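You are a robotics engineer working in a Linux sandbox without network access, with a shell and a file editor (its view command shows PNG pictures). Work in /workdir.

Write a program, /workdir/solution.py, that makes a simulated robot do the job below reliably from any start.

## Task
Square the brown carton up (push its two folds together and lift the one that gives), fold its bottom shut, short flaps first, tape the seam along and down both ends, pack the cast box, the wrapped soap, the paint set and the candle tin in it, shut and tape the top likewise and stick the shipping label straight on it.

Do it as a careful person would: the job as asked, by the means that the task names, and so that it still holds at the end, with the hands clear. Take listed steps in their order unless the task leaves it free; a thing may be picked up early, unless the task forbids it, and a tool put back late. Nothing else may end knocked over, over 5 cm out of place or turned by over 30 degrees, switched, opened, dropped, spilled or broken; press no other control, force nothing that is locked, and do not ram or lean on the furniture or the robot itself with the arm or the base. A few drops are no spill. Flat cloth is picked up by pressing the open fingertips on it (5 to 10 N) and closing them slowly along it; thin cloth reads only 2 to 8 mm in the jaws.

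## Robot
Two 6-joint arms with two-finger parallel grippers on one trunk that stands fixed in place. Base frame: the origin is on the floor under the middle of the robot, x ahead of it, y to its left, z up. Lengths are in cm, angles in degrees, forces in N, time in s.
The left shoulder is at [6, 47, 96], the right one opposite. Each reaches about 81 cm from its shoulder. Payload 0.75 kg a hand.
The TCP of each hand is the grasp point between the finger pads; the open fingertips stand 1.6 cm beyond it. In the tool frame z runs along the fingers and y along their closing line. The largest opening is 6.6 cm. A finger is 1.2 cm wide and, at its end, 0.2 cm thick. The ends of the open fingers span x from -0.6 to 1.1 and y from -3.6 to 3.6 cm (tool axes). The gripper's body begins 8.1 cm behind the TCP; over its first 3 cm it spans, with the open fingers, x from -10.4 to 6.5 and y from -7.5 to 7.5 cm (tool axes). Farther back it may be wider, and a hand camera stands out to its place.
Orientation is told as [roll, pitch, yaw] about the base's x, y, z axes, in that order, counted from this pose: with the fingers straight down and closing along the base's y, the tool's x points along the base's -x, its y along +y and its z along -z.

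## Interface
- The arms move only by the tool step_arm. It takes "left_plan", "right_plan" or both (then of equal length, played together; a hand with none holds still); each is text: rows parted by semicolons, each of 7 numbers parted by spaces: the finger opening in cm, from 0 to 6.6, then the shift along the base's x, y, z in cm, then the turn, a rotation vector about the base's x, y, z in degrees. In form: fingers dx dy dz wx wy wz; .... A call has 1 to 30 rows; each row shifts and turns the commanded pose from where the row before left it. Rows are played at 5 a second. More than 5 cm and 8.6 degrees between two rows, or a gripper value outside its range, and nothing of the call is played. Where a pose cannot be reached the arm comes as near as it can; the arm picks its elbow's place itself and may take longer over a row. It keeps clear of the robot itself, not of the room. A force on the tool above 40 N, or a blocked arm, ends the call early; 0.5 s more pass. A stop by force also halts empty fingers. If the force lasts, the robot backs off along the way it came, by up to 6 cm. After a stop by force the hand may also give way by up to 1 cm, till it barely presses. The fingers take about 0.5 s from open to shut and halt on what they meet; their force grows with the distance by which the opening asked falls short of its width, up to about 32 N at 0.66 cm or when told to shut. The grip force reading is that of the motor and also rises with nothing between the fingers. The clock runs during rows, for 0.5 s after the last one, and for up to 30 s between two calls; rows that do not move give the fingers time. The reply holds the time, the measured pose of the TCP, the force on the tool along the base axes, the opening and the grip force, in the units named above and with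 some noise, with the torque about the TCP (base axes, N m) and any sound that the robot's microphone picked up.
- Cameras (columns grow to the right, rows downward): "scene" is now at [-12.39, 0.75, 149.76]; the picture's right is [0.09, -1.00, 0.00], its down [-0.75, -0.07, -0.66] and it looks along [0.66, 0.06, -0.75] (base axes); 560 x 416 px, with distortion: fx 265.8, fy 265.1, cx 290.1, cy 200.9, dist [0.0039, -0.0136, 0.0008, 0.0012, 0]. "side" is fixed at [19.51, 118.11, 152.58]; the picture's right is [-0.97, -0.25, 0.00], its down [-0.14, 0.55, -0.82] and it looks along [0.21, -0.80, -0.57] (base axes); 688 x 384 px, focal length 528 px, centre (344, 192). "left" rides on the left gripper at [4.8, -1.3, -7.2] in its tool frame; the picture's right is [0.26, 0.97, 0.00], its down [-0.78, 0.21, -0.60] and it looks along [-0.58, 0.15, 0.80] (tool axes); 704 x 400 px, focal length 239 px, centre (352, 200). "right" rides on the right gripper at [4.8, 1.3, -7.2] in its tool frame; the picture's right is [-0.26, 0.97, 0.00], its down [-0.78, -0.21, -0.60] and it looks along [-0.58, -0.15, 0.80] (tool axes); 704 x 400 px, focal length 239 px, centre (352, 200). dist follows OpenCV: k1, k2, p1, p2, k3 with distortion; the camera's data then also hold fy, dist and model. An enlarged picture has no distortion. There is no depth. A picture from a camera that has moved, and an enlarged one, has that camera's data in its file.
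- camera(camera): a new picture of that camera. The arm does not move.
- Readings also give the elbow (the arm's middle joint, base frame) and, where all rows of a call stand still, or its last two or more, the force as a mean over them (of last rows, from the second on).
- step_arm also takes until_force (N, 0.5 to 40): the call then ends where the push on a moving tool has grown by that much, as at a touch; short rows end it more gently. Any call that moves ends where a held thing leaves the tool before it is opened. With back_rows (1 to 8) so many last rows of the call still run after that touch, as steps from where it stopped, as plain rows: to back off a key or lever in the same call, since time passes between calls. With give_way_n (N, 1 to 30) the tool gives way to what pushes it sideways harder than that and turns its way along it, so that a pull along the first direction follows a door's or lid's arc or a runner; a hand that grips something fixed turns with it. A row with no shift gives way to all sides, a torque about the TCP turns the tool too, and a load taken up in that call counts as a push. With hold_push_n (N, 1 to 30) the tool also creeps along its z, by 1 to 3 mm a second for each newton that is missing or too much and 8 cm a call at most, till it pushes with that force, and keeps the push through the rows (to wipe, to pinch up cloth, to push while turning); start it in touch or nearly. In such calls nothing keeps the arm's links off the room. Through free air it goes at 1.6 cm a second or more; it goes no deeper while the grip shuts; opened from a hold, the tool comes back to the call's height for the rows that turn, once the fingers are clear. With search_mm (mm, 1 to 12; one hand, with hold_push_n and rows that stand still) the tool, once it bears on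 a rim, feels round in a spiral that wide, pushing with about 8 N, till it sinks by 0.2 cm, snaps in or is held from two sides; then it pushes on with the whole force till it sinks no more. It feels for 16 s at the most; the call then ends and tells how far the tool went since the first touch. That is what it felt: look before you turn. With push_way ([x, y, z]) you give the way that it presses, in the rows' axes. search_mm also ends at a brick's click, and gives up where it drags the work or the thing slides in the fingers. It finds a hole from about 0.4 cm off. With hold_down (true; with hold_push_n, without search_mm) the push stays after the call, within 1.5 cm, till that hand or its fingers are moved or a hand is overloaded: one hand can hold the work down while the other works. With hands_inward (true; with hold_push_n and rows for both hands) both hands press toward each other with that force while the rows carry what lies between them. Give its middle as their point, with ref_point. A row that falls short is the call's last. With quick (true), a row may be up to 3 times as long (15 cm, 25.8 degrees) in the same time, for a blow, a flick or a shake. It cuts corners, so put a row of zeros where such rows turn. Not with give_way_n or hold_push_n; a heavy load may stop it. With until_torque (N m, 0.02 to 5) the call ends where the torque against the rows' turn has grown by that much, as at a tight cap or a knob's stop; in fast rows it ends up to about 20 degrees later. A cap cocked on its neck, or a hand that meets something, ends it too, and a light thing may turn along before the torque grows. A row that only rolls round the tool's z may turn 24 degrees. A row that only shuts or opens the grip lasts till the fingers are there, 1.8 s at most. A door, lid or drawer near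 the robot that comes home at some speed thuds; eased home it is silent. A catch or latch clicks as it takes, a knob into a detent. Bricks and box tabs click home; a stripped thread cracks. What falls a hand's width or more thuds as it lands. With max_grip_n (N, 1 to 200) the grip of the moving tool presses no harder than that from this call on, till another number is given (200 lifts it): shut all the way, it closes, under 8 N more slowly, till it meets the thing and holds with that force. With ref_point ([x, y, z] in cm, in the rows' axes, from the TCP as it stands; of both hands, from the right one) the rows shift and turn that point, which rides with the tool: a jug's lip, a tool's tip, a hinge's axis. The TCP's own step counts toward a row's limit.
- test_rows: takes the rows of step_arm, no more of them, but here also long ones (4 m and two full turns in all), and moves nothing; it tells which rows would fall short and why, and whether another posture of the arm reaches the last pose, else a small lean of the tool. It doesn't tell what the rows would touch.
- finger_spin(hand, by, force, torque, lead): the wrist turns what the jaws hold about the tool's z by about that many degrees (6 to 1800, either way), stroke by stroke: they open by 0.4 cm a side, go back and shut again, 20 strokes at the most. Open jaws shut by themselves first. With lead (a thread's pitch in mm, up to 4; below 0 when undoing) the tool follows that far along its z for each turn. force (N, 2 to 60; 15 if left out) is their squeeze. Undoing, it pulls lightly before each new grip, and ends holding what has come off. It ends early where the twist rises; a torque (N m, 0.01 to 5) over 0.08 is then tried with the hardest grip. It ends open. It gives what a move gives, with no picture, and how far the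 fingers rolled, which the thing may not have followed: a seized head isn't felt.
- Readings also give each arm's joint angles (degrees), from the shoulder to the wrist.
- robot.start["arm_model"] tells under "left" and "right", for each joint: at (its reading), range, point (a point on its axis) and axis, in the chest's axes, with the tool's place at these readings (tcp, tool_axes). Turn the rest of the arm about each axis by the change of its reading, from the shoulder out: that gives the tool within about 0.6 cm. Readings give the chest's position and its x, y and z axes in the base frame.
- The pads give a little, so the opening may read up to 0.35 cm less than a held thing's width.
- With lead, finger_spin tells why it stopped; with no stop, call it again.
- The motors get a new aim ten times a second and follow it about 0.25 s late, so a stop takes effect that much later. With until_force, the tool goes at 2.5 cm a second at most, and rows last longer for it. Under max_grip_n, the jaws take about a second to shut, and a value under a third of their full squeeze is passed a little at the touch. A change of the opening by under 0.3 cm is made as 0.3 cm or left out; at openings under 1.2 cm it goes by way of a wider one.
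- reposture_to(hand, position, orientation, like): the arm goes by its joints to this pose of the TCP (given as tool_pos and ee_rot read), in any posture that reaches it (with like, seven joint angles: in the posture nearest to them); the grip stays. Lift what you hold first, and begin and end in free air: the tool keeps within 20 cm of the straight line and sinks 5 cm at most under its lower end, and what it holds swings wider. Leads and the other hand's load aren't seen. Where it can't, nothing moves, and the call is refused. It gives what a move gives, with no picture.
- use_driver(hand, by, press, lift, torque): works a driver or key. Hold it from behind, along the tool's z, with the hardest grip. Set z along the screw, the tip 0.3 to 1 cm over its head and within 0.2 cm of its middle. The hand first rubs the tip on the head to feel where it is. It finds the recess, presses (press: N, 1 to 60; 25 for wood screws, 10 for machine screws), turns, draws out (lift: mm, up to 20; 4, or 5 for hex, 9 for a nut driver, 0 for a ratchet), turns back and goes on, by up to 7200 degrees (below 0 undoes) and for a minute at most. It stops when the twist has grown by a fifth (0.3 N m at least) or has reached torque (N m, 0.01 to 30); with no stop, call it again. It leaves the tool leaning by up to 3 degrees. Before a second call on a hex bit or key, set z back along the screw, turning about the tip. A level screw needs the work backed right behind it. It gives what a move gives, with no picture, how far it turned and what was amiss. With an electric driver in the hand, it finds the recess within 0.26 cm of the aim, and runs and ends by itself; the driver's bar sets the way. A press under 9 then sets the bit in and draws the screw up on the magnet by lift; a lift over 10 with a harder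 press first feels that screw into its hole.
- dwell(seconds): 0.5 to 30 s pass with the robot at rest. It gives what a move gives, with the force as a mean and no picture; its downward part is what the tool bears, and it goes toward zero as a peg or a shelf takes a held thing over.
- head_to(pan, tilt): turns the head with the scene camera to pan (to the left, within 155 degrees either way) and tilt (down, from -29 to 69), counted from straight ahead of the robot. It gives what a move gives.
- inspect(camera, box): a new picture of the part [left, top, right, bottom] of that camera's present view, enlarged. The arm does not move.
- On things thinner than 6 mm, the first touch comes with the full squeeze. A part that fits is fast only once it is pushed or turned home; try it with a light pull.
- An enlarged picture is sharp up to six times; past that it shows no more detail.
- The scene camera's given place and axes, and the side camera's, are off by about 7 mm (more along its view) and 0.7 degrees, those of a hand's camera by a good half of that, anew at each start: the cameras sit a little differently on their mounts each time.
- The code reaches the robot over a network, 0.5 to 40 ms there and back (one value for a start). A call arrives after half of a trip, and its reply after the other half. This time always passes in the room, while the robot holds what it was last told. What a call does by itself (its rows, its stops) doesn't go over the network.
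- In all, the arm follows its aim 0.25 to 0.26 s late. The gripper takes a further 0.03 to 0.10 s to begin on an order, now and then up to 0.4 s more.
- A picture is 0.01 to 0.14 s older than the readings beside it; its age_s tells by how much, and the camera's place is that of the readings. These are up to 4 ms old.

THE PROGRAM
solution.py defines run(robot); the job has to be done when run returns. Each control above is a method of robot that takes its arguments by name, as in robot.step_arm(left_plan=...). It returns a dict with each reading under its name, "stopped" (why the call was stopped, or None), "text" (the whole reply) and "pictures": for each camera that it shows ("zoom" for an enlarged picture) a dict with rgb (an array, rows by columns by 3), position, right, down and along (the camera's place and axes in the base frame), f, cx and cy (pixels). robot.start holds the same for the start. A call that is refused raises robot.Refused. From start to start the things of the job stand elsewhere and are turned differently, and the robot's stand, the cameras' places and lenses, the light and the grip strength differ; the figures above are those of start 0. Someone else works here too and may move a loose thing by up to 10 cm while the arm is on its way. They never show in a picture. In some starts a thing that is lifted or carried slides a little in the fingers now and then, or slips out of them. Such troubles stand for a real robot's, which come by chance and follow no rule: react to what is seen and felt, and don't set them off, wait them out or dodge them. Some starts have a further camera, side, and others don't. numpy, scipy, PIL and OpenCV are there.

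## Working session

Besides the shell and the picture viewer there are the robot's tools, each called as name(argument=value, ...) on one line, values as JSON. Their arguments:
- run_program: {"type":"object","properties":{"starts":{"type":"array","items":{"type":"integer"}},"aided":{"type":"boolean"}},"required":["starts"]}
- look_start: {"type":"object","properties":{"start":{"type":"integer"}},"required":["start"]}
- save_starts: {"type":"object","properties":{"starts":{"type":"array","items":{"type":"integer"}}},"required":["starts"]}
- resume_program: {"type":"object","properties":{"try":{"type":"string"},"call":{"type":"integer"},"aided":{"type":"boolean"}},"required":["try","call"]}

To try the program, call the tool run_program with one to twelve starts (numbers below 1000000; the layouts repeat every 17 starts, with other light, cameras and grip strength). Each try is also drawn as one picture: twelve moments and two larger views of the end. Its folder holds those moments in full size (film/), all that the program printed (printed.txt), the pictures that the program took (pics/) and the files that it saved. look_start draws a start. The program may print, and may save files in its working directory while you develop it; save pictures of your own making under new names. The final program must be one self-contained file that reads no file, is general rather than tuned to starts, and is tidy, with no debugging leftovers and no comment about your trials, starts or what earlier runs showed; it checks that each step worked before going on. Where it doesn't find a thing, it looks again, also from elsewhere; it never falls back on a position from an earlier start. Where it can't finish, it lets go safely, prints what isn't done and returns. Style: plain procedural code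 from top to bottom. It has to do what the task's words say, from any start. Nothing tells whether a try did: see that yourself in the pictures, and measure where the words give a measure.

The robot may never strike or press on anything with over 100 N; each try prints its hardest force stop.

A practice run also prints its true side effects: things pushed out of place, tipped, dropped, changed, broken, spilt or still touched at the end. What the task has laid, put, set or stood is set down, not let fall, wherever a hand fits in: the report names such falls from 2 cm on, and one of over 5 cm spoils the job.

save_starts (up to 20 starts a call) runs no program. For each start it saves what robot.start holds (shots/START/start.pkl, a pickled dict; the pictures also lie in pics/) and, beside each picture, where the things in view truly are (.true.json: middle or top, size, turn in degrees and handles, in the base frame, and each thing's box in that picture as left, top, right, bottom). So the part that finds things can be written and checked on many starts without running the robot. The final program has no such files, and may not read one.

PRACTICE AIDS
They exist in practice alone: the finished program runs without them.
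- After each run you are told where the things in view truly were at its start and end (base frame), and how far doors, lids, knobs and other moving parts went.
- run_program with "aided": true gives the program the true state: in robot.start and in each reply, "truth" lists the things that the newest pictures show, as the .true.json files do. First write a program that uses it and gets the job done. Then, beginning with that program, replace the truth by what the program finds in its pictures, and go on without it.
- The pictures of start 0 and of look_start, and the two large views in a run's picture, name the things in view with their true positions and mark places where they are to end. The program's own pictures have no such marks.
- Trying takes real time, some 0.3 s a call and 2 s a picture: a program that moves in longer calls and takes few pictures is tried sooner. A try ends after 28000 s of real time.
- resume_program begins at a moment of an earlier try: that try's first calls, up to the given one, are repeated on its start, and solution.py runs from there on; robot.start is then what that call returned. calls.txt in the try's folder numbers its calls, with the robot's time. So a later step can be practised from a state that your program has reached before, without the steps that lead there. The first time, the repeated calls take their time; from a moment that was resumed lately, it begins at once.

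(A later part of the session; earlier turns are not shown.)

```bash
cd /workdir; ls dev/src; wc -l dev/src/*; cp dev/final_097.py solution.py; cat dev/src/60_square.py
```

```text
10_base.py
20_camera.py
30_cal.py
40_see.py
50_plan.py
60_square.py
70_flaps.py
80_tape.py
85_pack.py
90_label.py
99.py
  349 dev/src/10_base.py
   56 dev/src/20_camera.py
   84 dev/src/30_cal.py
  336 dev/src/40_see.py
   55 dev/src/50_plan.py
  266 dev/src/60_square.py
  242 dev/src/70_flaps.py
  277 dev/src/80_tape.py
  282 dev/src/85_pack.py
  103 dev/src/90_label.py
   49 dev/src/99.py
 2099 total
# ---------------------------------------------------------------- squaring the carton up
HALF_LENGTH, HALF_WIDTH, FLAP = 11.1, 7.65, 7.4
FLAT = sheet(24.4, 37.2, (TABLE + 0.5,), v=-7.5)
TUBE = sheet(24.4, 22.6, (TABLE + 0.5, TABLE + 8))
OVERHANG = np.array([(u, side * (11.3 + d), TABLE + d) for u in np.linspace(-12, 12, 7) for d in (2, 4, 7) for side in (1, -1)])


def across(place, v):
    return np.r_[spot(place, 0, v, 0)[:2], place[2]]


def tube_shape(angle):
    """The lying carton, its side walls risen by an angle."""
    c, s = cos_sin(angle)
    return [("brown", np.vstack([cuboid(24.4, 22.3, TABLE, TABLE), cuboid(24.4, 22.3, *[TABLE + 0.3 + 15.1 * s] * 2, v=-15 * c)]))]


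def see_tube(near, cm, degrees):
    """Find the lying carton; tells the angle at which its side walls stand."""
    picture = view(spot(near, 0, -5, TABLE + 5), 19 + cm)
    fits = []
    for angle in (2, *range(10, 50, 4), *range(50, 99, 8)):
        place, fit = locate(picture, tube_shape(angle), near, cm, degrees)
        sharpness = edge_fit(picture, *edge_points(picture, tube_shape(angle), place, False), place[None])[0]
        fits.append((fit + sharpness, fit, angle, place))
    _, fit, angle, place = max(fits, key=lambda found: found[0])
    log('  tube', angle, true_error('flat carton', place), '%.2f' % fit, flaps())  #dev
    if fit < 0.75:
        raise Trouble("I do not find the carton")
    c, s = cos_sin(angle)
    S.carton, S.blocks["carton"] = place, (across(place, -7.5 * c), 12.3, 11.3 + 7.5 * c, TABLE + 1 + 15.1 * s)
    return angle


def at_left_fold(place, u, dip=68, gap=0):
    return spot(place, u, 11.4 + gap, TABLE + 0.6 * cos_sin(dip)[0]), lean(min(place[2] - 90, -92), dip)


def under_right_fold(place, angle, gap=0):
    c, s = cos_sin(angle)
    radius = np.interp(angle, (0, 20), (14.4, 13.9))
    return (spot(place, 0, -11.3 - radius * c - 1.6 * gap, TABLE + 0.3 + radius * s),
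            lean(place[2] + 90, np.interp(angle, (30, 75), (60, 47))))


def astride_right_fold(place, angle, gap=0):
    """One finger behind the upper edge of the side wall; the other comes down on the upper wall."""
    c, s = cos_sin(angle)
    radius, dip = np.interp(angle, (55, 80), (15.4, 14.5)), np.interp(angle, (35, 60), (55, 74))
    R = lean(place[2] + 90, dip, 90)
    v = -11.3 - radius * c + 1.85 / np.tan(np.radians(max(dip, angle))) - 2.6 * gap
    return spot(place, 0, v, TABLE - 1.45 + radius * s) + R[:, 1] * OPEN / 2, R


def side_flaps(place, dip, tipped, out=0):
    """The hands on the tube's two near side flaps, with the tube tipped up about its far edge."""
    c, s = cos_sin(tipped)
    return {h: backed((spot(place, 12.2 - 22.6 * c + 11.3 * s, HALF_LENGTH * SIDE[h], TABLE + 22.6 * s + 11.3 * c),
                       lean(place[2], dip)), out) for h in HANDS}


def to_side_flaps(place):
    return [raised(side_flaps(place, 32, 0, out), up) for out, up in ((4.5, 2.5), (3.5, 0.3), (0, 0))]


def dragging(place, h):
    return {h: (spot(place, 0, -7.5 + 3 * SIDE[h], TABLE + 0.6), lean(place[2] + 45 * SIDE[h], 90))}


def plan_squaring(risen, right_hand, may_drag):
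    """Where to drag the flat carton, where to steer it while its walls rise, and where along its fold the left hand goes."""
    def room_of(option, least):
        flat, tube, u = option
        return least_of(least, lambda: flat[0] - S.table_x[0] - 7, lambda: floor_room(TUBE, [tube]) + 0.5,
                        lambda: 2 * floor_room(FLAT, np.linspace(S.carton, flat, 5)[2:]) + 1 if flat is not S.carton else 9,
                        lambda: floor_room(OVERHANG, [tube]) + 1,
                        lambda: slack([{"left": at_left_fold(flat, u, gap=1), "right": right_hand(flat, risen, 1)},
                                       {"left": at_left_fold(tube, u, 41), "right": astride_right_fold(tube, 136)},
                                       {"left": at_left_fold(tube, u, 54), "right": astride_right_fold(tube, 28, 1)}], least, left=0),
                        lambda: slack(to_side_flaps(across(tube, 6)), least),
                        lambda: max(slack([dragging(p, h) for p in (S.carton, flat)]) for h in HANDS) + 1)

    flats = [(0, S.carton)] + [(cost + 0.6, place) for cost, place in places_near(S.carton, (S.carton[2],))
                               if may_drag and np.hypot(*(place - S.carton)[:2]) > 2]
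    steers = [(0.015 * slide + 0.008 * abs(by) + 0.08 * max(0, S.carton[2] + by - 20) + 0.03 * abs(u - 1), slide, by, u)
              for slide in (0, 3, 6, 9, 12) for by in {0, round(5 - S.carton[2])} for u in (1, -2, 3)]
    return choose([(cost + more, (flat, across(flat, -slide) + (0, 0, by), u)) for cost, flat in flats
                   for more, slide, by, u in steers], room_of, 1.2)[0]


def drag_flat_carton(place):
    h = max(HANDS, key=lambda h: slack([dragging(p, h) for p in (S.carton, place)]))
    start, end = dragging(S.carton, h)[h], dragging(place, h)[h]
    way = (end[0] - start[0]) / np.linalg.norm(end[0] - start[0])
    S.width[h] = OPEN
    if travel(**{h: shifted(start, 5 * UP)}) and move(**{h: shifted(start, 1.5 * UP)}) and press(**{h: start}, cm=0.5):
        st('on', h)  #dev
        press(**{h: shifted(end, 0.5 * way)}, cm=1, hold_push_n=10)
    st('dragged', h)  #dev
    lift(4, h)


def walls_have_risen(place):
    """With the right fold lifted, tells whether the upper wall has come up with it on the left."""
    picture = view(spot(place, 6, -4, TABLE + 10), 12)
    fit = colour_fit(picture, [("brown", grid((9, 10.5), (-7, -5, -3, -1), (TABLE + 12.3,)))], place[None])[0]
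    log('  risen? %.2f' % fit, flaps())  #dev
    return fit > 0.6


def touch_table(poses, hands):
    """Come down to poses, and on with some hands till they touch."""
    for depth in (0, 0.22, 0.45):
        if poses and not press(**raised(poses, -depth), cm=0.35):
            return False
        poses = {h: poses[h] for h in poses if h in hands and behind(h)[2] < 0.3 and S.reply[h + "_force"][2] < 10}
    return True


def raise_walls(place, tube, u, risen, right_hand, hover):
    """Push the folds together and take the right one up till the side walls stand; the left hand must end low."""
    astride = right_hand is astride_right_fold
    dip = 41 if astride and slack([{"left": at_left_fold(place, u, 41, 1)}], left=0) > 0.5 else 68
    start = {"left": at_left_fold(place, u, dip, 0.8), "right": right_hand(place, risen, 1)}
    S.width.update(left=0, right=OPEN)
    if not (travel(**raised(start, 6)) and move(**raised(start, 1.2)) and touch_table(start, ("left",) if risen else HANDS)):
        return False
    st('down', pos=True)  #dev
    table = {h: where(h)[0][2] - start[h][0][2] for h in HANDS}
    up = {"left": table["left"] - 0.15, "right": 0 if risen else table["right"] + hover}
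    met, leftward, squeeze, top = across(place, 0.8), rz(place[2])[:, 1], 0, max(risen, 56)

    def hands(at, left_dip, angle):
        fading = np.interp(angle, (36, 56), (1, 0))
        return {"left": shifted(at_left_fold(at, u, left_dip), (up["left"] + 0.3 * (1 - fading)) * UP),
                "right": shifted(right_hand(at, angle), fading * up["right"] * UP + squeeze * max(0, 1 - angle / 56) * leftward)}

    press(hands(met, dip, risen)["left"], [shifted(right_hand(place, risen, gap), up["right"] * UP) for gap in (1, 0.4)], cm=0.5)
    up["right"] -= 0 if risen else behind("right")[2]
    for _ in range(3):
        press(**hands(met, dip, risen), cm=0.5)
        st('in', pos=True)  #dev
        lack = 0.8 - (behind("left") - behind("right")) @ leftward
        if risen or lack < 0.2:
            break
        squeeze += min(1.3 * lack, 0.8)
    arc = [hands(met, dip, angle) for angle in np.linspace(risen, top, 10)]
    for first, last in ((0, 10),) if astride else ((0, 7), (7, 10)):
        if not press(**per_hand(arc[first:last]), cm=1.1, degrees=4):
            return False
        st('arc')  #dev
        if not astride and (np.linalg.norm(behind("right")) > 2.4 if first == 0 else not walls_have_risen(met)):
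            press(**per_hand(arc[last - 1:0:-1] + [raised(start, 1.2)]), cm=1.1, degrees=4)
            return False
    rest = [hands(at, dip, top) for at in np.linspace(met, tube, 4)] + [hands(tube, 41, a) for a in (62, 70, 78, 86, 94)]
    return press(**per_hand(rest), cm=1.1, degrees=4) and np.linalg.norm(behind("right")) < 2.4


def fold_walls_over(tube):
    """Fold the side walls as far as they go, as they spring back by half a right angle; tells where the tube is left."""
    def room_of(place, least):
        return least_of(least, lambda: floor_room(OVERHANG, [place]) + 1, lambda: floor_room(TUBE, [place]) + 0.5,
                        lambda: slack([{"right": astride_right_fold(place, 136)}] + to_side_flaps(place), least) - 0.5)

    press(left=[shifted(backed(S.goal["left"], cm), up * UP) for cm, up in ((3, 0.5), (9, 3), (18, 16))], cm=2.2)
    st('left', 'right')  #dev
    if press(right=[astride_right_fold(tube, angle) for angle in range(96, 137, 5)], cm=1):
        st('136', 'right')  #dev
        tube = choose([(0.03 * abs(tube[1] + v + 4), across(tube, v)) for v in range(0, 13, 2)], room_of, 1.2)[0]
        press(right=shifted(astride_right_fold(tube, 136), 0.3 * UP), cm=0.8)
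        ask("dwell", seconds=9)
        press(right=[shifted(astride_right_fold(tube, angle), up * UP) for angle, up in
                     ((130, 0.8), (120, 1), (110, 1), (100, 1.2), (92, 1.4), (88, 3))], cm=1.3)
    return tube


def square_up():
    near, cm, degrees, drags = (np.mean(S.table_x) - 4, -3, 10), 18, 40, 0
    for hover in (0.27, 0.27, 0.27, 0.6, 0.45, 0.8, 0.1) * 2:
        angle = see_tube(near, cm, degrees)
        if angle > 70:
            return
        risen, right_hand = (angle, astride_right_fold) if angle > 16 else (max(0, angle - 4), under_right_fold)
        near, tube, u = plan_squaring(risen, right_hand, angle < 16 and drags < 2)
        if near is not S.carton:
            drag_flat_carton(near)
            drags += 1
        else:
            standing, drags = raise_walls(near, tube, u, risen, right_hand, hover), 0
            st('risen', *HANDS)  #dev
            if standing and right_hand is astride_right_fold:
                tube = fold_walls_over(tube)
            elif where("right")[0][2] > TABLE + 10:
                press(right=[shifted(right_hand(tube, a, (90 - a) / 60), 0.5 * UP) for a in range(84, 23, -10)], cm=1.5)
            near, S.blocks["carton"] = tube, (across(tube, -4), 12.3, 17, TABLE + 15.6)
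        back_off({h: rz(near[2]) @ (0, 2 * SIDE[h], 4) for h in HANDS if where(h)[0][2] < 92})
        park()
        cm, degrees = 13, 30
    raise Trouble("the carton does not square up")


def standing_up(place, dip, count, lag=34):
    """The tube turns with the hands in the air, comes down on an edge and is tipped the rest of the way."""
    end, tipped = np.r_[spot(place, -19.85, 0, 0)[:2], place[2]], dip - lag
    aloft = [raised(side_flaps(S.carton + (end - S.carton) * t**3, 32 + (dip - 32) * t, tipped * t), min(2.2, 12 * t))
             for t in np.linspace(0, 1, count + 1)[1:]]
    return aloft + [raised(side_flaps(end, dip, angle), 0.4 + 0.2 * max(0, angle - 90)) for angle in np.linspace(tipped, 93, count // 5 + 1)]


def plan_standing():
    def room_of(option, least):
        place, dip = option
        c, s = cos_sin(dip - 43)
        wall = np.array([(-HALF_WIDTH - d * c, v, TABLE + d * s) for d in range(8, 17) for v in (-11.2, 11.2)])
        return least_of(least, lambda: place[0] - S.table_x[0] - 8.5, lambda: clearance(placed(wall, place), [ROOM["deck"]]) + 0.5,
                        lambda: slack(standing_up(place, dip, 5)[::-1], least),
                        lambda: floor_room(STANDING, [place + (0, 0, 90)]) - 0.5, lambda: slack([pinching(place + (0, 0, 90))]))

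    return choose([(cost + 0.03 * (112 - dip), (place, dip)) for cost, place in places_near(S.carton, (0, 10, 20, 30))
                   for dip in (112, 104, 96)], room_of, 1.5)[0]


def tip_up():
    """Take the tube by two flaps and stand it up, the bottom end on top."""
    for _ in range(3):
        place, dip = plan_standing()
        S.width.update(left=4.5, right=4.5)
        way = to_side_flaps(S.carton)
        if travel(**way[0]) and move(**per_hand(way[1:]), cm=1.5):
            jaws(force=14, left=0, right=0)
            st('gripped')  #dev
            if min(opening(h) for h in HANDS) > 0.12:
                break
        jaws(left=4.5, right=4.5)
        move(**way[0])
        park()
        see_tube(S.carton, 13, 30)
    else:
        raise Trouble("I cannot take hold of the carton")
    press(**per_hand(standing_up(place, dip, 20)[:19]), cm=1.6, degrees=4.8)
    st('aloft')  #dev
    for lag in (34, 44, 54):
        press(**per_hand(standing_up(place, dip, 20, lag)[19:]), cm=0.6)
        st('stood')  #dev
        if max(behind(h)[2] for h in HANDS) < 1.1:
            break
        lift(3, *HANDS)
    jaws(left=3.5, right=3.5)
    move(**{h: (S.goal[h][0] + 6 * UP, lean(place[2], dip - 15)) for h in HANDS})
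    note_carton(place + (0, 0, 90))
    park()


def stand_on_end():
    for _ in range(3):
        tip_up()
        picture, lying = view(spot(S.carton, 0, 0, TABLE + 10), 26), S.carton - (0, 0, 90)
        fit = locate(picture, carton_shape(S.flaps), S.carton, 8, 15)[1]
        if fit > 0.88 or fit > locate(picture, tube_shape(90), lying, 14, 15)[1]:
            see_carton()
            return
        S.standing = False
        square_up()
    raise Trouble("the carton does not stand up")
```

```bash
cd /workdir; cat dev/src/50_plan.py; cat dev/src/10_base.py
```

```text
# ---------------------------------------------------------------- choosing where to work
def slack(steps, least=-99, **widths):
    """The least room (cm) that hands in these steps, each {hand: pose}, leave to things and to the ends of reach."""
    blocks, room = [block for key, block in S.blocks.items() if key not in ("table", "carton")], 99
    for step in steps:
        for h, pose in step.items():
            room = min(room, reach(h, pose) / 4)
            if room > least:
                room = min(room, clearance(hand_points(pose, widths.get(h, OPEN), S.load[h]), blocks))
            if room <= least:
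                return room
    return room


def floor_room(points, places):
    """The least room (cm) around points of the carton in these places."""
    blocks = [block for key, block in S.blocks.items() if key not in ("table", "carton", "deck")]
    points = np.vstack([placed(points, place) for place in places])
    high = points[points[:, 2] > TABLE + 2]
    return min(clearance(points, blocks), clearance(high, [ROOM["deck"]]) - 1 if len(high) else 99)


def sheet(length, width, zs, v=0):
    return grid(np.linspace(-length / 2, length / 2, 9), v + np.linspace(-width / 2, width / 2, int(width / 2.6) + 2), zs)


def choose(options, room_of, enough=2.0):
    """Of (cost, option) pairs the cheapest one with enough room, or else a cheap one with much."""
    best, best_worth = None, -99
    for cost, option in sorted(options, key=lambda pair: pair[0]):
        if enough - cost <= best_worth:
            break
        worth = min(room_of(option, best_worth + cost), enough) - cost
        if worth > best_worth:
            best, best_worth, room = option, worth, worth + cost
    log('  chose', best, 'room %.1f' % room)  #dev
    return best, room


def least_of(least, *rooms):
    """The least value of some functions, but no more of them called than it takes to fall under a bound."""
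    room = 99
    for measure in rooms:
        room = min(room, measure())
        if room <= least:
            break
    return room


def places_near(place, headings):
    """Places all over the middle of the table, with a cost for the way there."""
    spots = grid(np.arange(S.table_x[0] + 9, min(S.table_x[1] - 8, 52), 1.5), np.arange(-24, 14, 1.5), headings)
    return [(0.03 * np.hypot(*(p - place)[:2]) + 0.004 * abs(p[2] - place[2]), p) for p in spots]


"""Squares, closes, tapes, packs and labels a carton with two arms and the head camera."""
from itertools import islice
from types import SimpleNamespace

import cv2
import numpy as np
from scipy.optimize import least_squares
from scipy.spatial.transform import Rotation

HANDS = ("left", "right")
SIDE = {"left": 1, "right": -1}
UP = np.array([0.0, 0.0, 1.0])
TABLE = 74.0
OPEN = 6.6

S = SimpleNamespace()  # all that the program has been told or has found out


class Trouble(Exception):
    """A step that cannot be finished."""


class Snag(Trouble):
    """The tape gun has caught on something or has slipped from the hand."""


# ---------------------------------------------------------------- geometry
def turn(vector):
    return Rotation.from_rotvec(np.radians(vector)).as_matrix()


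def turn_of(R):
    return np.degrees(Rotation.from_matrix(R).as_rotvec())


def cos_sin(angle):
    return np.cos(np.radians(angle)), np.sin(np.radians(angle))


def rx(angle):
    c, s = cos_sin(angle)
    return np.array([[1, 0, 0], [0, c, -s], [0, s, c]])


def ry(angle):
    c, s = cos_sin(angle)
    return np.array([[c, 0, s], [0, 1, 0], [-s, 0, c]])


def rz(angle):
    c, s = cos_sin(angle)
    return np.array([[c, -s, 0], [s, c, 0], [0, 0, 1]])


def wrap(angle, period=360):
    return (angle + period / 2) % period - period / 2


def spot(place, u, v, z):
    """The point at height z, u along and v across a place (x, y, heading)."""
    return np.array([place[0], place[1], 0]) + rz(place[2]) @ (u, v, z)


def lean(heading, dip, roll=0):
    """Hand axes: fingers toward a heading, dip degrees under level; at roll 0 the hand camera is below."""
    return rz(heading) @ ry(dip + 90) @ rz(roll)


def shifted(pose, by):
    return pose[0] + np.asarray(by, float), pose[1]


def raised(poses, cm):
    return {h: shifted(pose, cm * UP) for h, pose in poses.items()}


def backed(pose, cm):
    return shifted(pose, -cm * pose[1][:, 2])


# ---------------------------------------------------------------- the arms (a pose is fingertip, hand axes)
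SHOULDER = {"left": np.array([6.0, 47, 96]), "right": np.array([6.0, -47, 96])}
UPPER_ARM, FOREARM = np.array([5.955, 0, 30.0]), 30.0
TCP_TO_TIP = np.array([0.25, 0, 1.6])
WRIST_TO_TIP = TCP_TO_TIP + (0, 0, 19.98)
LOWEST = np.array([-175, -104, 0, -175, 10, -175])
HIGHEST = np.array([175, 70, 166, 175, 126, 175])
PLAY = np.array([0.2, 0.82, 0.5, 0, 0, 0])  # how far each joint trails its aim
PARKED = {h: (np.array([27, 56 * SIDE[h], 104.0]), lean(0, 90)) for h in HANDS}


def forward(h, q):
    s = -SIDE[h]
    R = rz(s * q[0]) @ ry(q[1])
    elbow = SHOULDER[h] + R @ UPPER_ARM
    R = R @ ry(q[2])
    wrist = elbow + R[:, 2] * FOREARM
    R = R @ rz(s * q[3]) @ ry(q[4]) @ rz(s * q[5])
    return wrist + R @ WRIST_TO_TIP, R


def inverse(h, pose):
    """Joint angles for a pose; one that is too far gives the stretched arm."""
    s, upper = -SIDE[h], np.linalg.norm(UPPER_ARM)
    w = pose[0] - pose[1] @ WRIST_TO_TIP - SHOULDER[h]
    bend = np.arccos(np.clip((w @ w - upper**2 - FOREARM**2) / (2 * upper * FOREARM), -1, 1))
    slant = np.arctan2(UPPER_ARM[0], UPPER_ARM[2])
    rise = np.arctan2(np.hypot(w[0], w[1]), w[2]) - np.arctan2(FOREARM * np.sin(bend), upper + FOREARM * np.cos(bend))
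    q1, q2, q3 = np.degrees([np.arctan2(w[1], w[0]), rise - slant, bend + slant])
    M = (rz(q1) @ ry(q2 + q3)).T @ pose[1]
    q4, q5, q6 = np.degrees([np.arctan2(M[1, 2], M[0, 2]), np.arccos(np.clip(M[2, 2], -1, 1)),
                             np.arctan2(M[2, 1], -M[2, 0])])
    return np.array([s * q1, q2, q3, s * q4, q5, s * q6])


def stretch(h, pose):
    return np.linalg.norm(pose[0] - pose[1] @ WRIST_TO_TIP - SHOULDER[h])


def reach(h, pose):
    """Degrees that the joint nearest to its end has left in a pose; a cm that is left to stretch counts as four."""
    q = inverse(h, pose) - S.zero[h]
    return min((q - LOWEST).min(), (HIGHEST - q).min(), 4 * (60.1 - stretch(h, pose)))


def read_joints(h):
    roll, pitch, yaw = S.reply[h + "_ee_rot"]
    R = rz(yaw) @ ry(pitch) @ rx(roll) @ ry(180)
    return inverse(h, (np.array(S.reply[h + "_tool_pos"]) + R @ TCP_TO_TIP, R))


def where(h):
    return forward(h, read_joints(h) + S.zero[h])


def opening(h):
    return S.reply[h + "_width"]


def behind(h):
    """From the commanded fingertip to the true one."""
    return where(h)[0] - S.goal[h][0]


def ask(control, **arguments):
    reply = getattr(S.robot, control)(**arguments)
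    if "left_tool_pos" in reply:
        S.reply = {name: value for name, value in reply.items() if name != "pictures"}
    S.heard += "".join(line for line in reply["text"].splitlines() if line.startswith("heard"))
    return reply


def anchor(h):
    """Count the next rows from where the hand has come to rest."""
    S.goal[h] = where(h)
    S.aim[h] = forward(h, read_joints(h) + S.lag[h])


def rows_for(h, path):
    rows, q = [], inverse(h, S.goal[h])
    for pose in path:
        before, q = q, inverse(h, pose)
        S.lag[h] = np.clip(S.lag[h] + np.clip(8 * (q - before), -PLAY, PLAY), -PLAY, PLAY)
        (p0, R0), (p1, R1) = S.aim[h], forward(h, q - S.zero[h] + S.lag[h])
        step = (p1 - R1 @ TCP_TO_TIP) - (p0 - R0 @ TCP_TO_TIP)
        rows.append(" ".join("%.3f" % v for v in (S.width[h], *step, *turn_of(R1 @ R0.T))))
        S.goal[h], S.aim[h] = pose, (p1, R1)
    return "; ".join(rows)


def play(paths, **options):
    """Play one pose a row for each hand; tells whether all rows ran."""
    count = max(len(path) for path in paths.values())
    paths = {h: path + [path[-1]] * (count - len(path)) for h, path in paths.items()}
    for part in np.array_split(np.arange(count), -(-count // 30)):
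        plans = {h + "_plan": rows_for(h, [paths[h][i] for i in part]) for h in paths}
        reply = ask("step_arm", **plans, **options)
        if reply["stopped"] or "out of reach" in reply["text"]:
            for h in paths:
                S.lag[h] = np.zeros(6)
                anchor(h)
            return False
    return True


def press(left=None, right=None, cm=0.8, degrees=5, **options):
    """Straight lines through poses, counted from the last command, so that a push is kept."""
    stops = {h: [v] if isinstance(v, tuple) else v for h, v in zip(HANDS, (left, right)) if v is not None}
    last, paths = {h: S.goal[h] for h in stops}, {h: [] for h in stops}
    for i in range(max(len(v) for v in stops.values())):
        ahead = {h: v[min(i, len(v) - 1)] for h, v in stops.items()}
        legs = {h: (ahead[h][0] - last[h][0], turn_of(ahead[h][1] @ last[h][1].T)) for h in stops}
        count = int(max(max(np.linalg.norm(d) / cm, np.linalg.norm(w) / degrees) for d, w in legs.values()) + 0.99)
        for h, (d, w) in legs.items():
            paths[h] += [(last[h][0] + d * t, turn(w * t) @ last[h][1]) for t in np.linspace(0, 1, max(count, 1) + 1)[1:]]
        last = ahead
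    return play(paths, **options)


def move(left=None, right=None, cm=2.5, **options):
    """Straight lines through free air."""
    for h, stops in zip(HANDS, (left, right)):
        if stops is not None:
            anchor(h)
    return press(left, right, cm=cm, degrees=6, **options)


def arrive(**poses):
    """Move to poses and correct what is left."""
    for _ in range(3):
        move(**poses, cm=1.5)
        if max(np.linalg.norm(where(h)[0] - pose[0]) for h, pose in poses.items()) < 0.45:
            return True
    return False


def lift(cm, *hands):
    return press(**{h: shifted(S.goal[h], cm * UP) for h in hands}, cm=2)


def back_off(ways):
    return move(**{h: shifted(where(h), way) for h, way in ways.items()})


def jaws(force=200, **widths):
    S.width.update(widths)
    return play({h: [S.goal[h]] * 2 for h in widths}, max_grip_n=force)


def per_hand(steps):
    """A list of {hand: pose} as {hand: list of poses}."""
    return {h: [step[h] for step in steps] for h in steps[0]}


# ---------------------------------------------------------------- keeping clear
def grid(xs, ys, zs):
    return np.array([(x, y, z) for x in xs for y in ys for z in zs], float)


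HAND_BODY = np.vstack([grid((-2, 2), (-7.5, -4, 0, 4, 7.5), (-8.6, -11)), grid((4, 6.5), (-2, 2), (-9.7, -13)),
                       grid((-6.5, -9, -11.5), (-2.2, 2.2), (-11, -15)), grid((-3, 3), (-3, 3), (-16, -21, -25))])
ROOM = {"table": ((40, 0, 0), 200, 200, TABLE), "deck": ((-12.5, 0, 0), 30, 62, 83.0),
        "mast": ((-22, 0, 0), 5, 5, 150.0)}  # each a block: place, half length, half width, top


def hand_points(pose, width, load=()):
    fingers = [(x * (0.4 + 0.33 * d), y * (width / 2 + 0.2 + 0.3 * d), -d)
               for d in (0, 2.5, 5, 7.5) for x in (-1, 1) for y in (-1, 1)]
    return pose[0] + np.vstack([fingers, HAND_BODY, *load]) @ pose[1].T


def clearance(points, blocks):
    gaps = [99.0]
    for place, half_length, half_width, top in blocks:
        local = np.abs((points - spot(place, 0, 0, 0)) @ rz(place[2]))
        gaps.append(np.max([local[:, 0] - half_length, local[:, 1] - half_width, points[:, 2] - top], axis=0).min())
    return min(gaps)


def apart(a, b):
    return np.linalg.norm(a[:, None] - b[None], axis=2).min()


def joint_path(h, poses):
    path = []
    for a, b in zip(poses, poses[1:]):
        qa, qb = inverse(h, a), inverse(h, b)
        fine = [forward(h, qa + (qb - qa) * t) for t in np.linspace(0, 1, 13)]
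        size = max(max(np.linalg.norm(p[0] - o[0]) / 3.6, np.linalg.norm(turn_of(p[1] @ o[1].T)) / 7)
                   for o, p in zip(fine, fine[1:]))
        count = int(max(12 * size, np.abs(qb - qa).max() / 9)) + 1
        path += [forward(h, qa + (qb - qa) * t) for t in np.linspace(0, 1, count + 1)[1:]]
    return path


def route(h, goal, others):
    """The first of some ways to a pose that keeps clear of all things and of the other hand's points."""
    def room(pose):
        points = hand_points(pose, max(S.width[h], opening(h)), S.load[h])
        return min(clearance(points, S.blocks.values()), apart(points, others) - 2.5)

    start, best = where(h), (-99, None)
    enough = min(2.5, room(start) - 0.3, room(goal) - 0.3)
    out = np.array([-0.4, SIDE[h], 0.6])
    detours = [(0 * UP, 0 * UP)] + [(a * d, b * d) for d in (5 * UP, 10 * UP, 8 * out, 16 * UP, 15 * out)
                                    for a, b in ((1, 0), (0, 1), (1, 1))]
    for middle in ([], [PARKED[h]]):
        for first, last in detours:
            poses = [start] + [shifted(start, first)] * bool(first.any()) + middle
            poses += [shifted(goal, last)] * bool(last.any()) + [goal]
            if all(reach(h, pose) > 8 for pose in poses[1:-1]):
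                path = joint_path(h, poses)
                gap = min(room(pose) for pose in path)
                if gap >= enough:
                    return path
                best = max(best, (gap, path), key=lambda pair: pair[0])
    if best[0] < min(0, enough - 1):
        raise Trouble("the %s hand finds no free way" % h)
    return best[1]


def travel(**goals):
    """Bring the hands to poses by free ways, together where they cannot meet."""
    def points(h, pose):
        return hand_points(pose, S.width[h], S.load[h])

    paths = {}
    for h, other in (HANDS, HANDS[::-1]):
        if h in goals:
            anchor(h)
            paths[h] = route(h, goals[h], points(other, goals.get(other) or where(other)))
    turns = [paths]
    if len(paths) == 2:
        count = max(len(path) for path in paths.values())
        both = {h: path + [path[-1]] * (count - len(path)) for h, path in paths.items()}
        if min(apart(points("left", a), points("right", b)) for a, b in zip(*both.values())) < 4:
            turns = [{"right": route("right", PARKED["right"], points("left", where("left")))},
                     {"left": paths["left"]}, {"right": joint_path("right", [PARKED["right"], goals["right"]])}]
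    for part in turns:
        if not play(part):
            return False
    return True


def clear_of_trunk(h, pose):
    """Ask whether the arm would come down to a pose that is near the robot's trunk."""
    kept, path = (S.goal[h], S.aim[h], S.lag[h]), joint_path(h, [where(h), shifted(pose, (6, 0, 22))])
    rows = rows_for(h, path[::-4][::-1] + [shifted(pose, (-0.3, 0, -0.1))])
    S.goal[h], S.aim[h], S.lag[h] = kept
    return "robot's body" not in ask("test_rows", **{h + "_plan": rows})["text"]


def park(*hands):
    return travel(**{h: PARKED[h] for h in hands or HANDS if h not in S.busy})


def put_back(h):
    """Set what a hand holds down where it was taken."""
    hold, height, least_opening = S.taken_from[h]
    for _ in range(3):
        if travel(**{h: shifted(hold, height * UP)}):
            break
    if opening(h) > least_opening:
        press(**{h: hold}, cm=1.6)
    jaws(**{h: OPEN})
    S.load[h] = []
    back_off({h: 9 * UP})
```

```bash
cd /workdir; cat dev/src/70_flaps.py; cat /tmp/q1.py; cat dev/reg.py
```

```text
# ---------------------------------------------------------------- the standing carton
# Its place has u toward the robot and v to the right. Flap angles count inward from upright.
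BOTTOM_UP, UPRIGHT = 90.85, 83.4  # heights of the short flaps' hinges
STANDING = sheet(22.6, 15.6, (TABLE + 0.5, TABLE + 9.5))


def carton_shape(angles):
    shape = [("brown", cuboid(22.4, 15.5, TABLE, angles["hinge"] + 0.45))]
    for name, axis, side in (("short", 0, 1), ("short", 0, -1), ("left", 1, -1), ("right", 1, 1)):
        c, s = cos_sin(angles[name])
        if c > 0.3:
            corners = np.array([(side * ((11.15, 7.7)[axis] - r * s), w * (7.4, 11.0)[axis], angles["hinge"] + 0.35 * axis + r * c)
                                for r in (-2, FLAP) for w in (-1, 1)])
            shape.append(("brown", corners[:, (axis, 1 - axis, 2)]))
    return shape


def carton_block(place):
    corners = np.vstack([corners for _, corners in carton_shape(S.flaps)])
    low, high = corners.min(axis=0), corners.max(axis=0)
    return across(place, (low[1] + high[1]) / 2), 11.3, (high[1] - low[1]) / 2, high[2]


def note_carton(place=None, **flaps):
    S.flaps.update(flaps)
    S.carton = S.carton if place is None else np.array(place, float)
    S.blocks["carton"], S.standing = carton_block(S.carton), True


def find_carton(cm, degrees):
    place, fit = locate(view(spot(S.carton, 0, 0, TABLE + 9), 17 + cm), carton_shape(S.flaps), S.carton, cm, degrees)
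    log('  carton', place, true_carton(place), '%.2f' % fit, flaps())  #dev
    return place, fit


def follow_carton():
    """Look how far the carton has slid under the hands."""
    place, fit = find_carton(2, 6)
    if fit > 0.7:
        note_carton(place)


def see_carton(*other_flaps):
    """Look for the carton with the hands out of the way, first where and as it should be."""
    park()
    found = []
    for cm, degrees in ((3, 8), (14, 45), (20, 90)):
        picture = view(spot(S.carton, 0, 0, TABLE + 10), 18 + cm)
        for angles in (S.flaps, *[S.flaps | other for other in other_flaps]):
            found.append((*locate(picture, carton_shape(angles), S.carton, cm, degrees), angles))
            log('  carton', found[-1][0], true_carton(found[-1][0]), '%.2f' % found[-1][1], *list(angles.values())[1:], flaps())  #dev
        place, fit, angles = max(found, key=lambda one: one[1])
        if fit > 0.88:
            break
    if fit < 0.75:
        raise Trouble("the carton does not stand as it should")
    note_carton(place, **angles)
    check_things()


def moved(a, b):
    return np.hypot(*(a - b)[:2]) > 1.3 or abs(wrap(a[2] - b[2], 180)) > 5


def come_to_carton(poses_at):
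    """Bring the hands to poses at the carton and look again from there, as it may have been moved meanwhile."""
    before = S.carton
    travel(**poses_at(before))
    if moved(find_carton(11, 15)[0], before):
        see_carton()
        travel(**poses_at(S.carton))


def pinching(place, up=0):
    """The right hand on the right flap; but a carton that is open at both ends shears, and takes a hand on each short flap."""
    if S.flaps["hinge"] == UPRIGHT or S.flaps["short"] > 30:
        return {"right": (spot(place, 0, HALF_WIDTH, S.flaps["hinge"] + 4.2 + up), lean(place[2] + 180, 90))}
    hands = {}
    for h, s in SIDE.items():
        for dip in range(70, 111, 8):
            hands[h] = spot(place, s * HALF_LENGTH, 0, BOTTOM_UP + 3 + up), lean(place[2] + 90 * s, dip)
            if stretch(h, hands[h]) < 58.5:
                break
    return hands


def way_room(place, least):
    """The room for shifting the carton to a place."""
    way = np.linspace(S.carton, place, 6)
    return least_of(least, lambda: place[0] - S.table_x[0] - 7, lambda: floor_room(STANDING, way[2:]) + 0.5,
                    lambda: slack([pinching(p, 1) for p in way[2::3]] + [pinching(place, 6.5)], least))


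def shift_carton(place, meanwhile=None):
    """Take the carton to a place: two hands carry it, one slides it."""
    hands = list(pinching(place))
    if "left" not in hands:
        park("left")
    S.width.update({h: OPEN for h in hands})
    come_to_carton(lambda p: pinching(p, 6.5))
    move(**pinching(S.carton), cm=1.5)
    for h in hands:
        jaws(force=12 if h == "left" else 22, **{h: 0})  # the left pads give where the hands' dips change unlike
    st('pinched', *hands)  #dev
    way = [pinching(p, 1.2 * (len(hands) - 1)) for p in np.linspace(S.carton, place, 9)]
    press(**per_hand(way + [pinching(place)]), cm=1, degrees=4)
    st('shifted', *hands)  #dev
    note_carton(place)
    if meanwhile:
        meanwhile()
    jaws(**{h: 4 for h in hands})
    move(**pinching(place, 6.5), cm=2)
    see_carton()


def place_for(room_of, headings):
    """A place where some work has room and to which the carton can be slid."""
    options = [(0, S.carton)] + [(0.7 + 0.3 * cost, place) for cost, place in places_near(S.carton, headings)]
    return choose(options, lambda place, least: least_of(least, lambda: room_of(place, least), lambda: way_room(place, least)))[0]


def bring_carton(room_of, headings):
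    for _ in range(3):
        place = place_for(room_of, headings)
        if not moved(place, S.carton):
            return
        shift_carton(place)


# ---------------------------------------------------------------- folding the flaps
def at_short_flaps(place, angle, reach_out=3.4):
    """Open hands astride the end walls, the inner fingers on the short flaps."""
    c, s = cos_sin(angle)
    radius = np.interp(angle, (60, 130), (5.5, 4.5))
    return {h: (spot(place, side * (HALF_LENGTH - radius * s + reach_out), 1.5 * side, S.flaps["hinge"] + radius * c),
                lean(place[2] + 90 * side, 76)) for h, side in SIDE.items()}


def over_long_flap(angle):
    """Distance from the seam and height of a fingertip on a long flap."""
    c, s = cos_sin(angle)
    gap = 0.2 + 0.85 * abs(cos_sin(angle - 45)[1])
    return HALF_WIDTH - 6 * s + gap * c, S.flaps["hinge"] + 0.35 + 6 * c + gap * s


def at_long_flap(place, h, angle):
    v, z = over_long_flap(angle)
    return spot(place, 0, -SIDE[h] * v, z), lean(place[2] + 90 * SIDE[h], 45)


def bracing(place):
    return spot(place, 0, -8.4, UPRIGHT - 1), lean(place[2] + 90, 45)


def holding_seam(place, angle):
    """The left hand at the near end, one finger on the left flap; when that is shut the other is on the right one."""
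    v, z = over_long_flap(angle)
    return spot(place, 7.5, 1.6 - v, z), lean(place[2] + 180, 55)


def folding_room(place, least):
    steps = [{h: at_long_flap(place, h, angle) for h in HANDS} for angle in (105, 40, -25)]
    steps += [at_short_flaps(place, angle) for angle in (-20, 130)] + [{"left": holding_seam(place, a)} for a in (20, 105)]
    return slack(steps, least - 0.5) + 0.5


def crease_short_flaps(first):
    """Fold both short flaps in from an angle and pinch them against the end walls, so that they stay down."""
    S.width.update(left=OPEN, right=OPEN)
    come_to_carton(lambda place: raised(at_short_flaps(place, first), 6))
    swept = (move(**at_short_flaps(S.carton, first), cm=1.5)
             and press(**per_hand([at_short_flaps(S.carton, angle) for angle in range(first + 10, 131, 10)]), cm=1.1)
             and max(np.linalg.norm(behind(h)) for h in HANDS) < 1.5)
    st('130')  #dev
    if swept:
        for width, reach_out in ((4.5, 2.6), (2.6, 2.8), (1, 3.0)):
            S.width.update(left=width, right=width)
            press(**raised(at_short_flaps(S.carton, 130, reach_out), -0.5), cm=0.2, max_grip_n=20)
        ask("dwell", seconds=3)
        st('creased')  #dev
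        S.width.update(left=OPEN, right=OPEN)
        press(**raised(at_short_flaps(S.carton, 130, 1.8), -0.3), cm=0.3, max_grip_n=200)
    move(**raised(at_short_flaps(S.carton, 130, 1.8), 14), cm=1.8)
    note_carton(short=95 if swept else 40)
    return swept


def fold_long_flaps():
    """Fold both long flaps and leave the left hand on the seam; tells whether they have come down."""
    def arc(h, first=-25):
        return [at_long_flap(S.carton, h, angle) for angle in (*range(first, 106, 10), 108)]

    def outside(place):
        return {h: shifted(at_long_flap(place, h, min(-25, S.flaps[h] - 20)), rz(place[2]) @ (0, -2.5 * SIDE[h], 1)) for h in HANDS}

    def is_down(h):
        return np.all(np.abs(where(h)[0] - at_long_flap(S.carton, h, 93)[0]) < (2.8, 2.8, 0.95))

    S.width.update(left=OPEN, right=OPEN)
    come_to_carton(outside)
    if S.flaps["hinge"] == UPRIGHT:  # the spread flap is too soft to stand against the other one
        move(left=bracing(S.carton), cm=1.2)
        arrive(right=arc("right")[0])
        press(right=arc("right"), cm=1.1)
        st('right', pos=True)  #dev
        if is_down("right"):
            press(left=arc("left", -45), cm=1.1)
    else:
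        arrive(**{h: arc(h)[0] for h in HANDS})
        press(**{h: arc(h) for h in HANDS}, cm=1.1)
    st('long', pos=True)  #dev
    if not all(is_down(h) for h in HANDS):
        move(**{h: [backed(where(h), 9), shifted(backed(where(h), 11), 4 * UP)] for h in HANDS}, cm=1.5)
        note_carton(short=70, **{h: 10 for h in HANDS if S.flaps[h] >= 0})
        return False
    press(left=[at_long_flap(S.carton, "left", angle) for angle in range(90, -1, -10)], cm=1.3)
    S.width["left"] = 3.2
    move(left=[shifted(S.goal["left"], rz(S.carton[2]) @ (2, -3, 5)), shifted(holding_seam(S.carton, 10), 5 * UP),
               holding_seam(S.carton, 10)])
    press(left=[holding_seam(S.carton, angle) for angle in range(20, 111, 10)], cm=1)
    move(right=shifted(where("right"), rz(S.carton[2]) @ (0, 5, 7)), cm=1.5)
    st('held', 'left', pos=True)  #dev
    if where("left")[0][2] > S.flaps["hinge"] + 1.9:
        back_off({"left": 9 * UP})
        note_carton(left=50, right=50)
        return False
    note_carton(left=90, right=90)
    S.busy = {"left"}
    follow_carton()
    return True


def fold_shut(room_of):
    for first in (-20, -40, -40, -40):
        if max(S.flaps["left"], S.flaps["right"]) < 30:
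            bring_carton(room_of, range(145, 176, 5))
        if (S.flaps["short"] > 80 or crease_short_flaps(first)) and fold_long_flaps():
            return
        see_carton({"short": 0}, {"left": 0, "right": 0}, {"left": 50, "right": 50})
    raise Trouble("the flaps do not fold shut")


import sys,pickle; sys.path.insert(0,'/workdir/dev')
from reg import *
ck=pickle.load(open('/workdir/runs/098_start360/ck/02.pkl','rb')); vars(S).update(ck['S'])
print(S.table_x, {k:(np.round(b[0],1),np.round(b[1:],1)) for k,b in S.blocks.items()})
S.carton=np.array([39.08,-15.36,25.87])
def terms(flat,tube,u):
    rh=under_right_fold
    return dict(edge=flat[0]-S.table_x[0]-7, tube=floor_room(TUBE,[tube])+.5, flat=2*floor_room(FLAT,np.linspace(S.carton,flat,5)[2:])+1, over=floor_room(OVERHANG,[tube])+1,
      l0=slack([{"left": at_left_fold(flat,u,gap=1)}],left=0), r0=slack([{"right":rh(flat,0,1)}]), l41=slack([{"left": at_left_fold(tube,u,41)}],left=0), r136=slack([{"right":astride_right_fold(tube,136)}]),
      l54=slack([{"left": at_left_fold(tube,u,54)}],left=0), r28=slack([{"right":astride_right_fold(tube,28,1)}]), side=slack(to_side_flaps(across(tube,6))), drag=max(slack([dragging(p,h) for p in (S.carton,flat)]) for h in HANDS)+1)
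def best(flats,n=6):
    out=[]
    for flat in flats:
        for slide in (0,3,6,9,12):
            for by in {0,round(5-S.carton[2])}:
                for u in (1,-2,3):
                    t=terms(flat,across(flat,-slide)+(0,0,by),u); out.append((min(t.values()),flat,slide,by,u,t))
    out.sort(key=lambda o:-o[0])
    for o in out[:n]: print('%.1f'%o[0],o[1],o[2:5],' '.join('%s %.1f'%kv for kv in o[5].items() if kv[1]<2))
best([S.carton])
print('drag'); best([np.array([x,y,S.carton[2]]) for x in np.arange(30,43,1.5) for y in np.arange(-18,-6,1.5)],8)
print('drag+turn'); best([np.array([x,y,h]) for x in np.arange(31.5,43,3) for y in np.arange(-18,-6,2) for h in (5,15)],8)
del S.blocks[('paint set',0)]
print('no paint'); best([S.carton],3); best([np.array([x,y,S.carton[2]]) for x in np.arange(30,43,3) for y in np.arange(-21,-6,3)],8)
"""offline regression of the vision on saved pictures"""
import sys,glob,pickle,types; sys.path.insert(0,'/workdir/dev')
import sol; from sol import *; import spy; from spy import load,D
np.set_printoptions(precision=1,suppress=True,linewidth=190)
G=vars(sol); G.update(D=D,log=lambda *a:None); exec(open('/workdir/dev/extra.py').read(),G)
def restore(f):
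    c=load(f); vars(S).update(c['S']); D.truth=c['truth']; D.n=c['n']
    pic={k:v for k,v in c.items() if k not in('truth','S','n')}
    sol.zoom=lambda *a:corrected(pic)
    S.standing=getattr(S,"standing",True); return c
true_carton=G['true_carton']; true_error=G['true_error']
```

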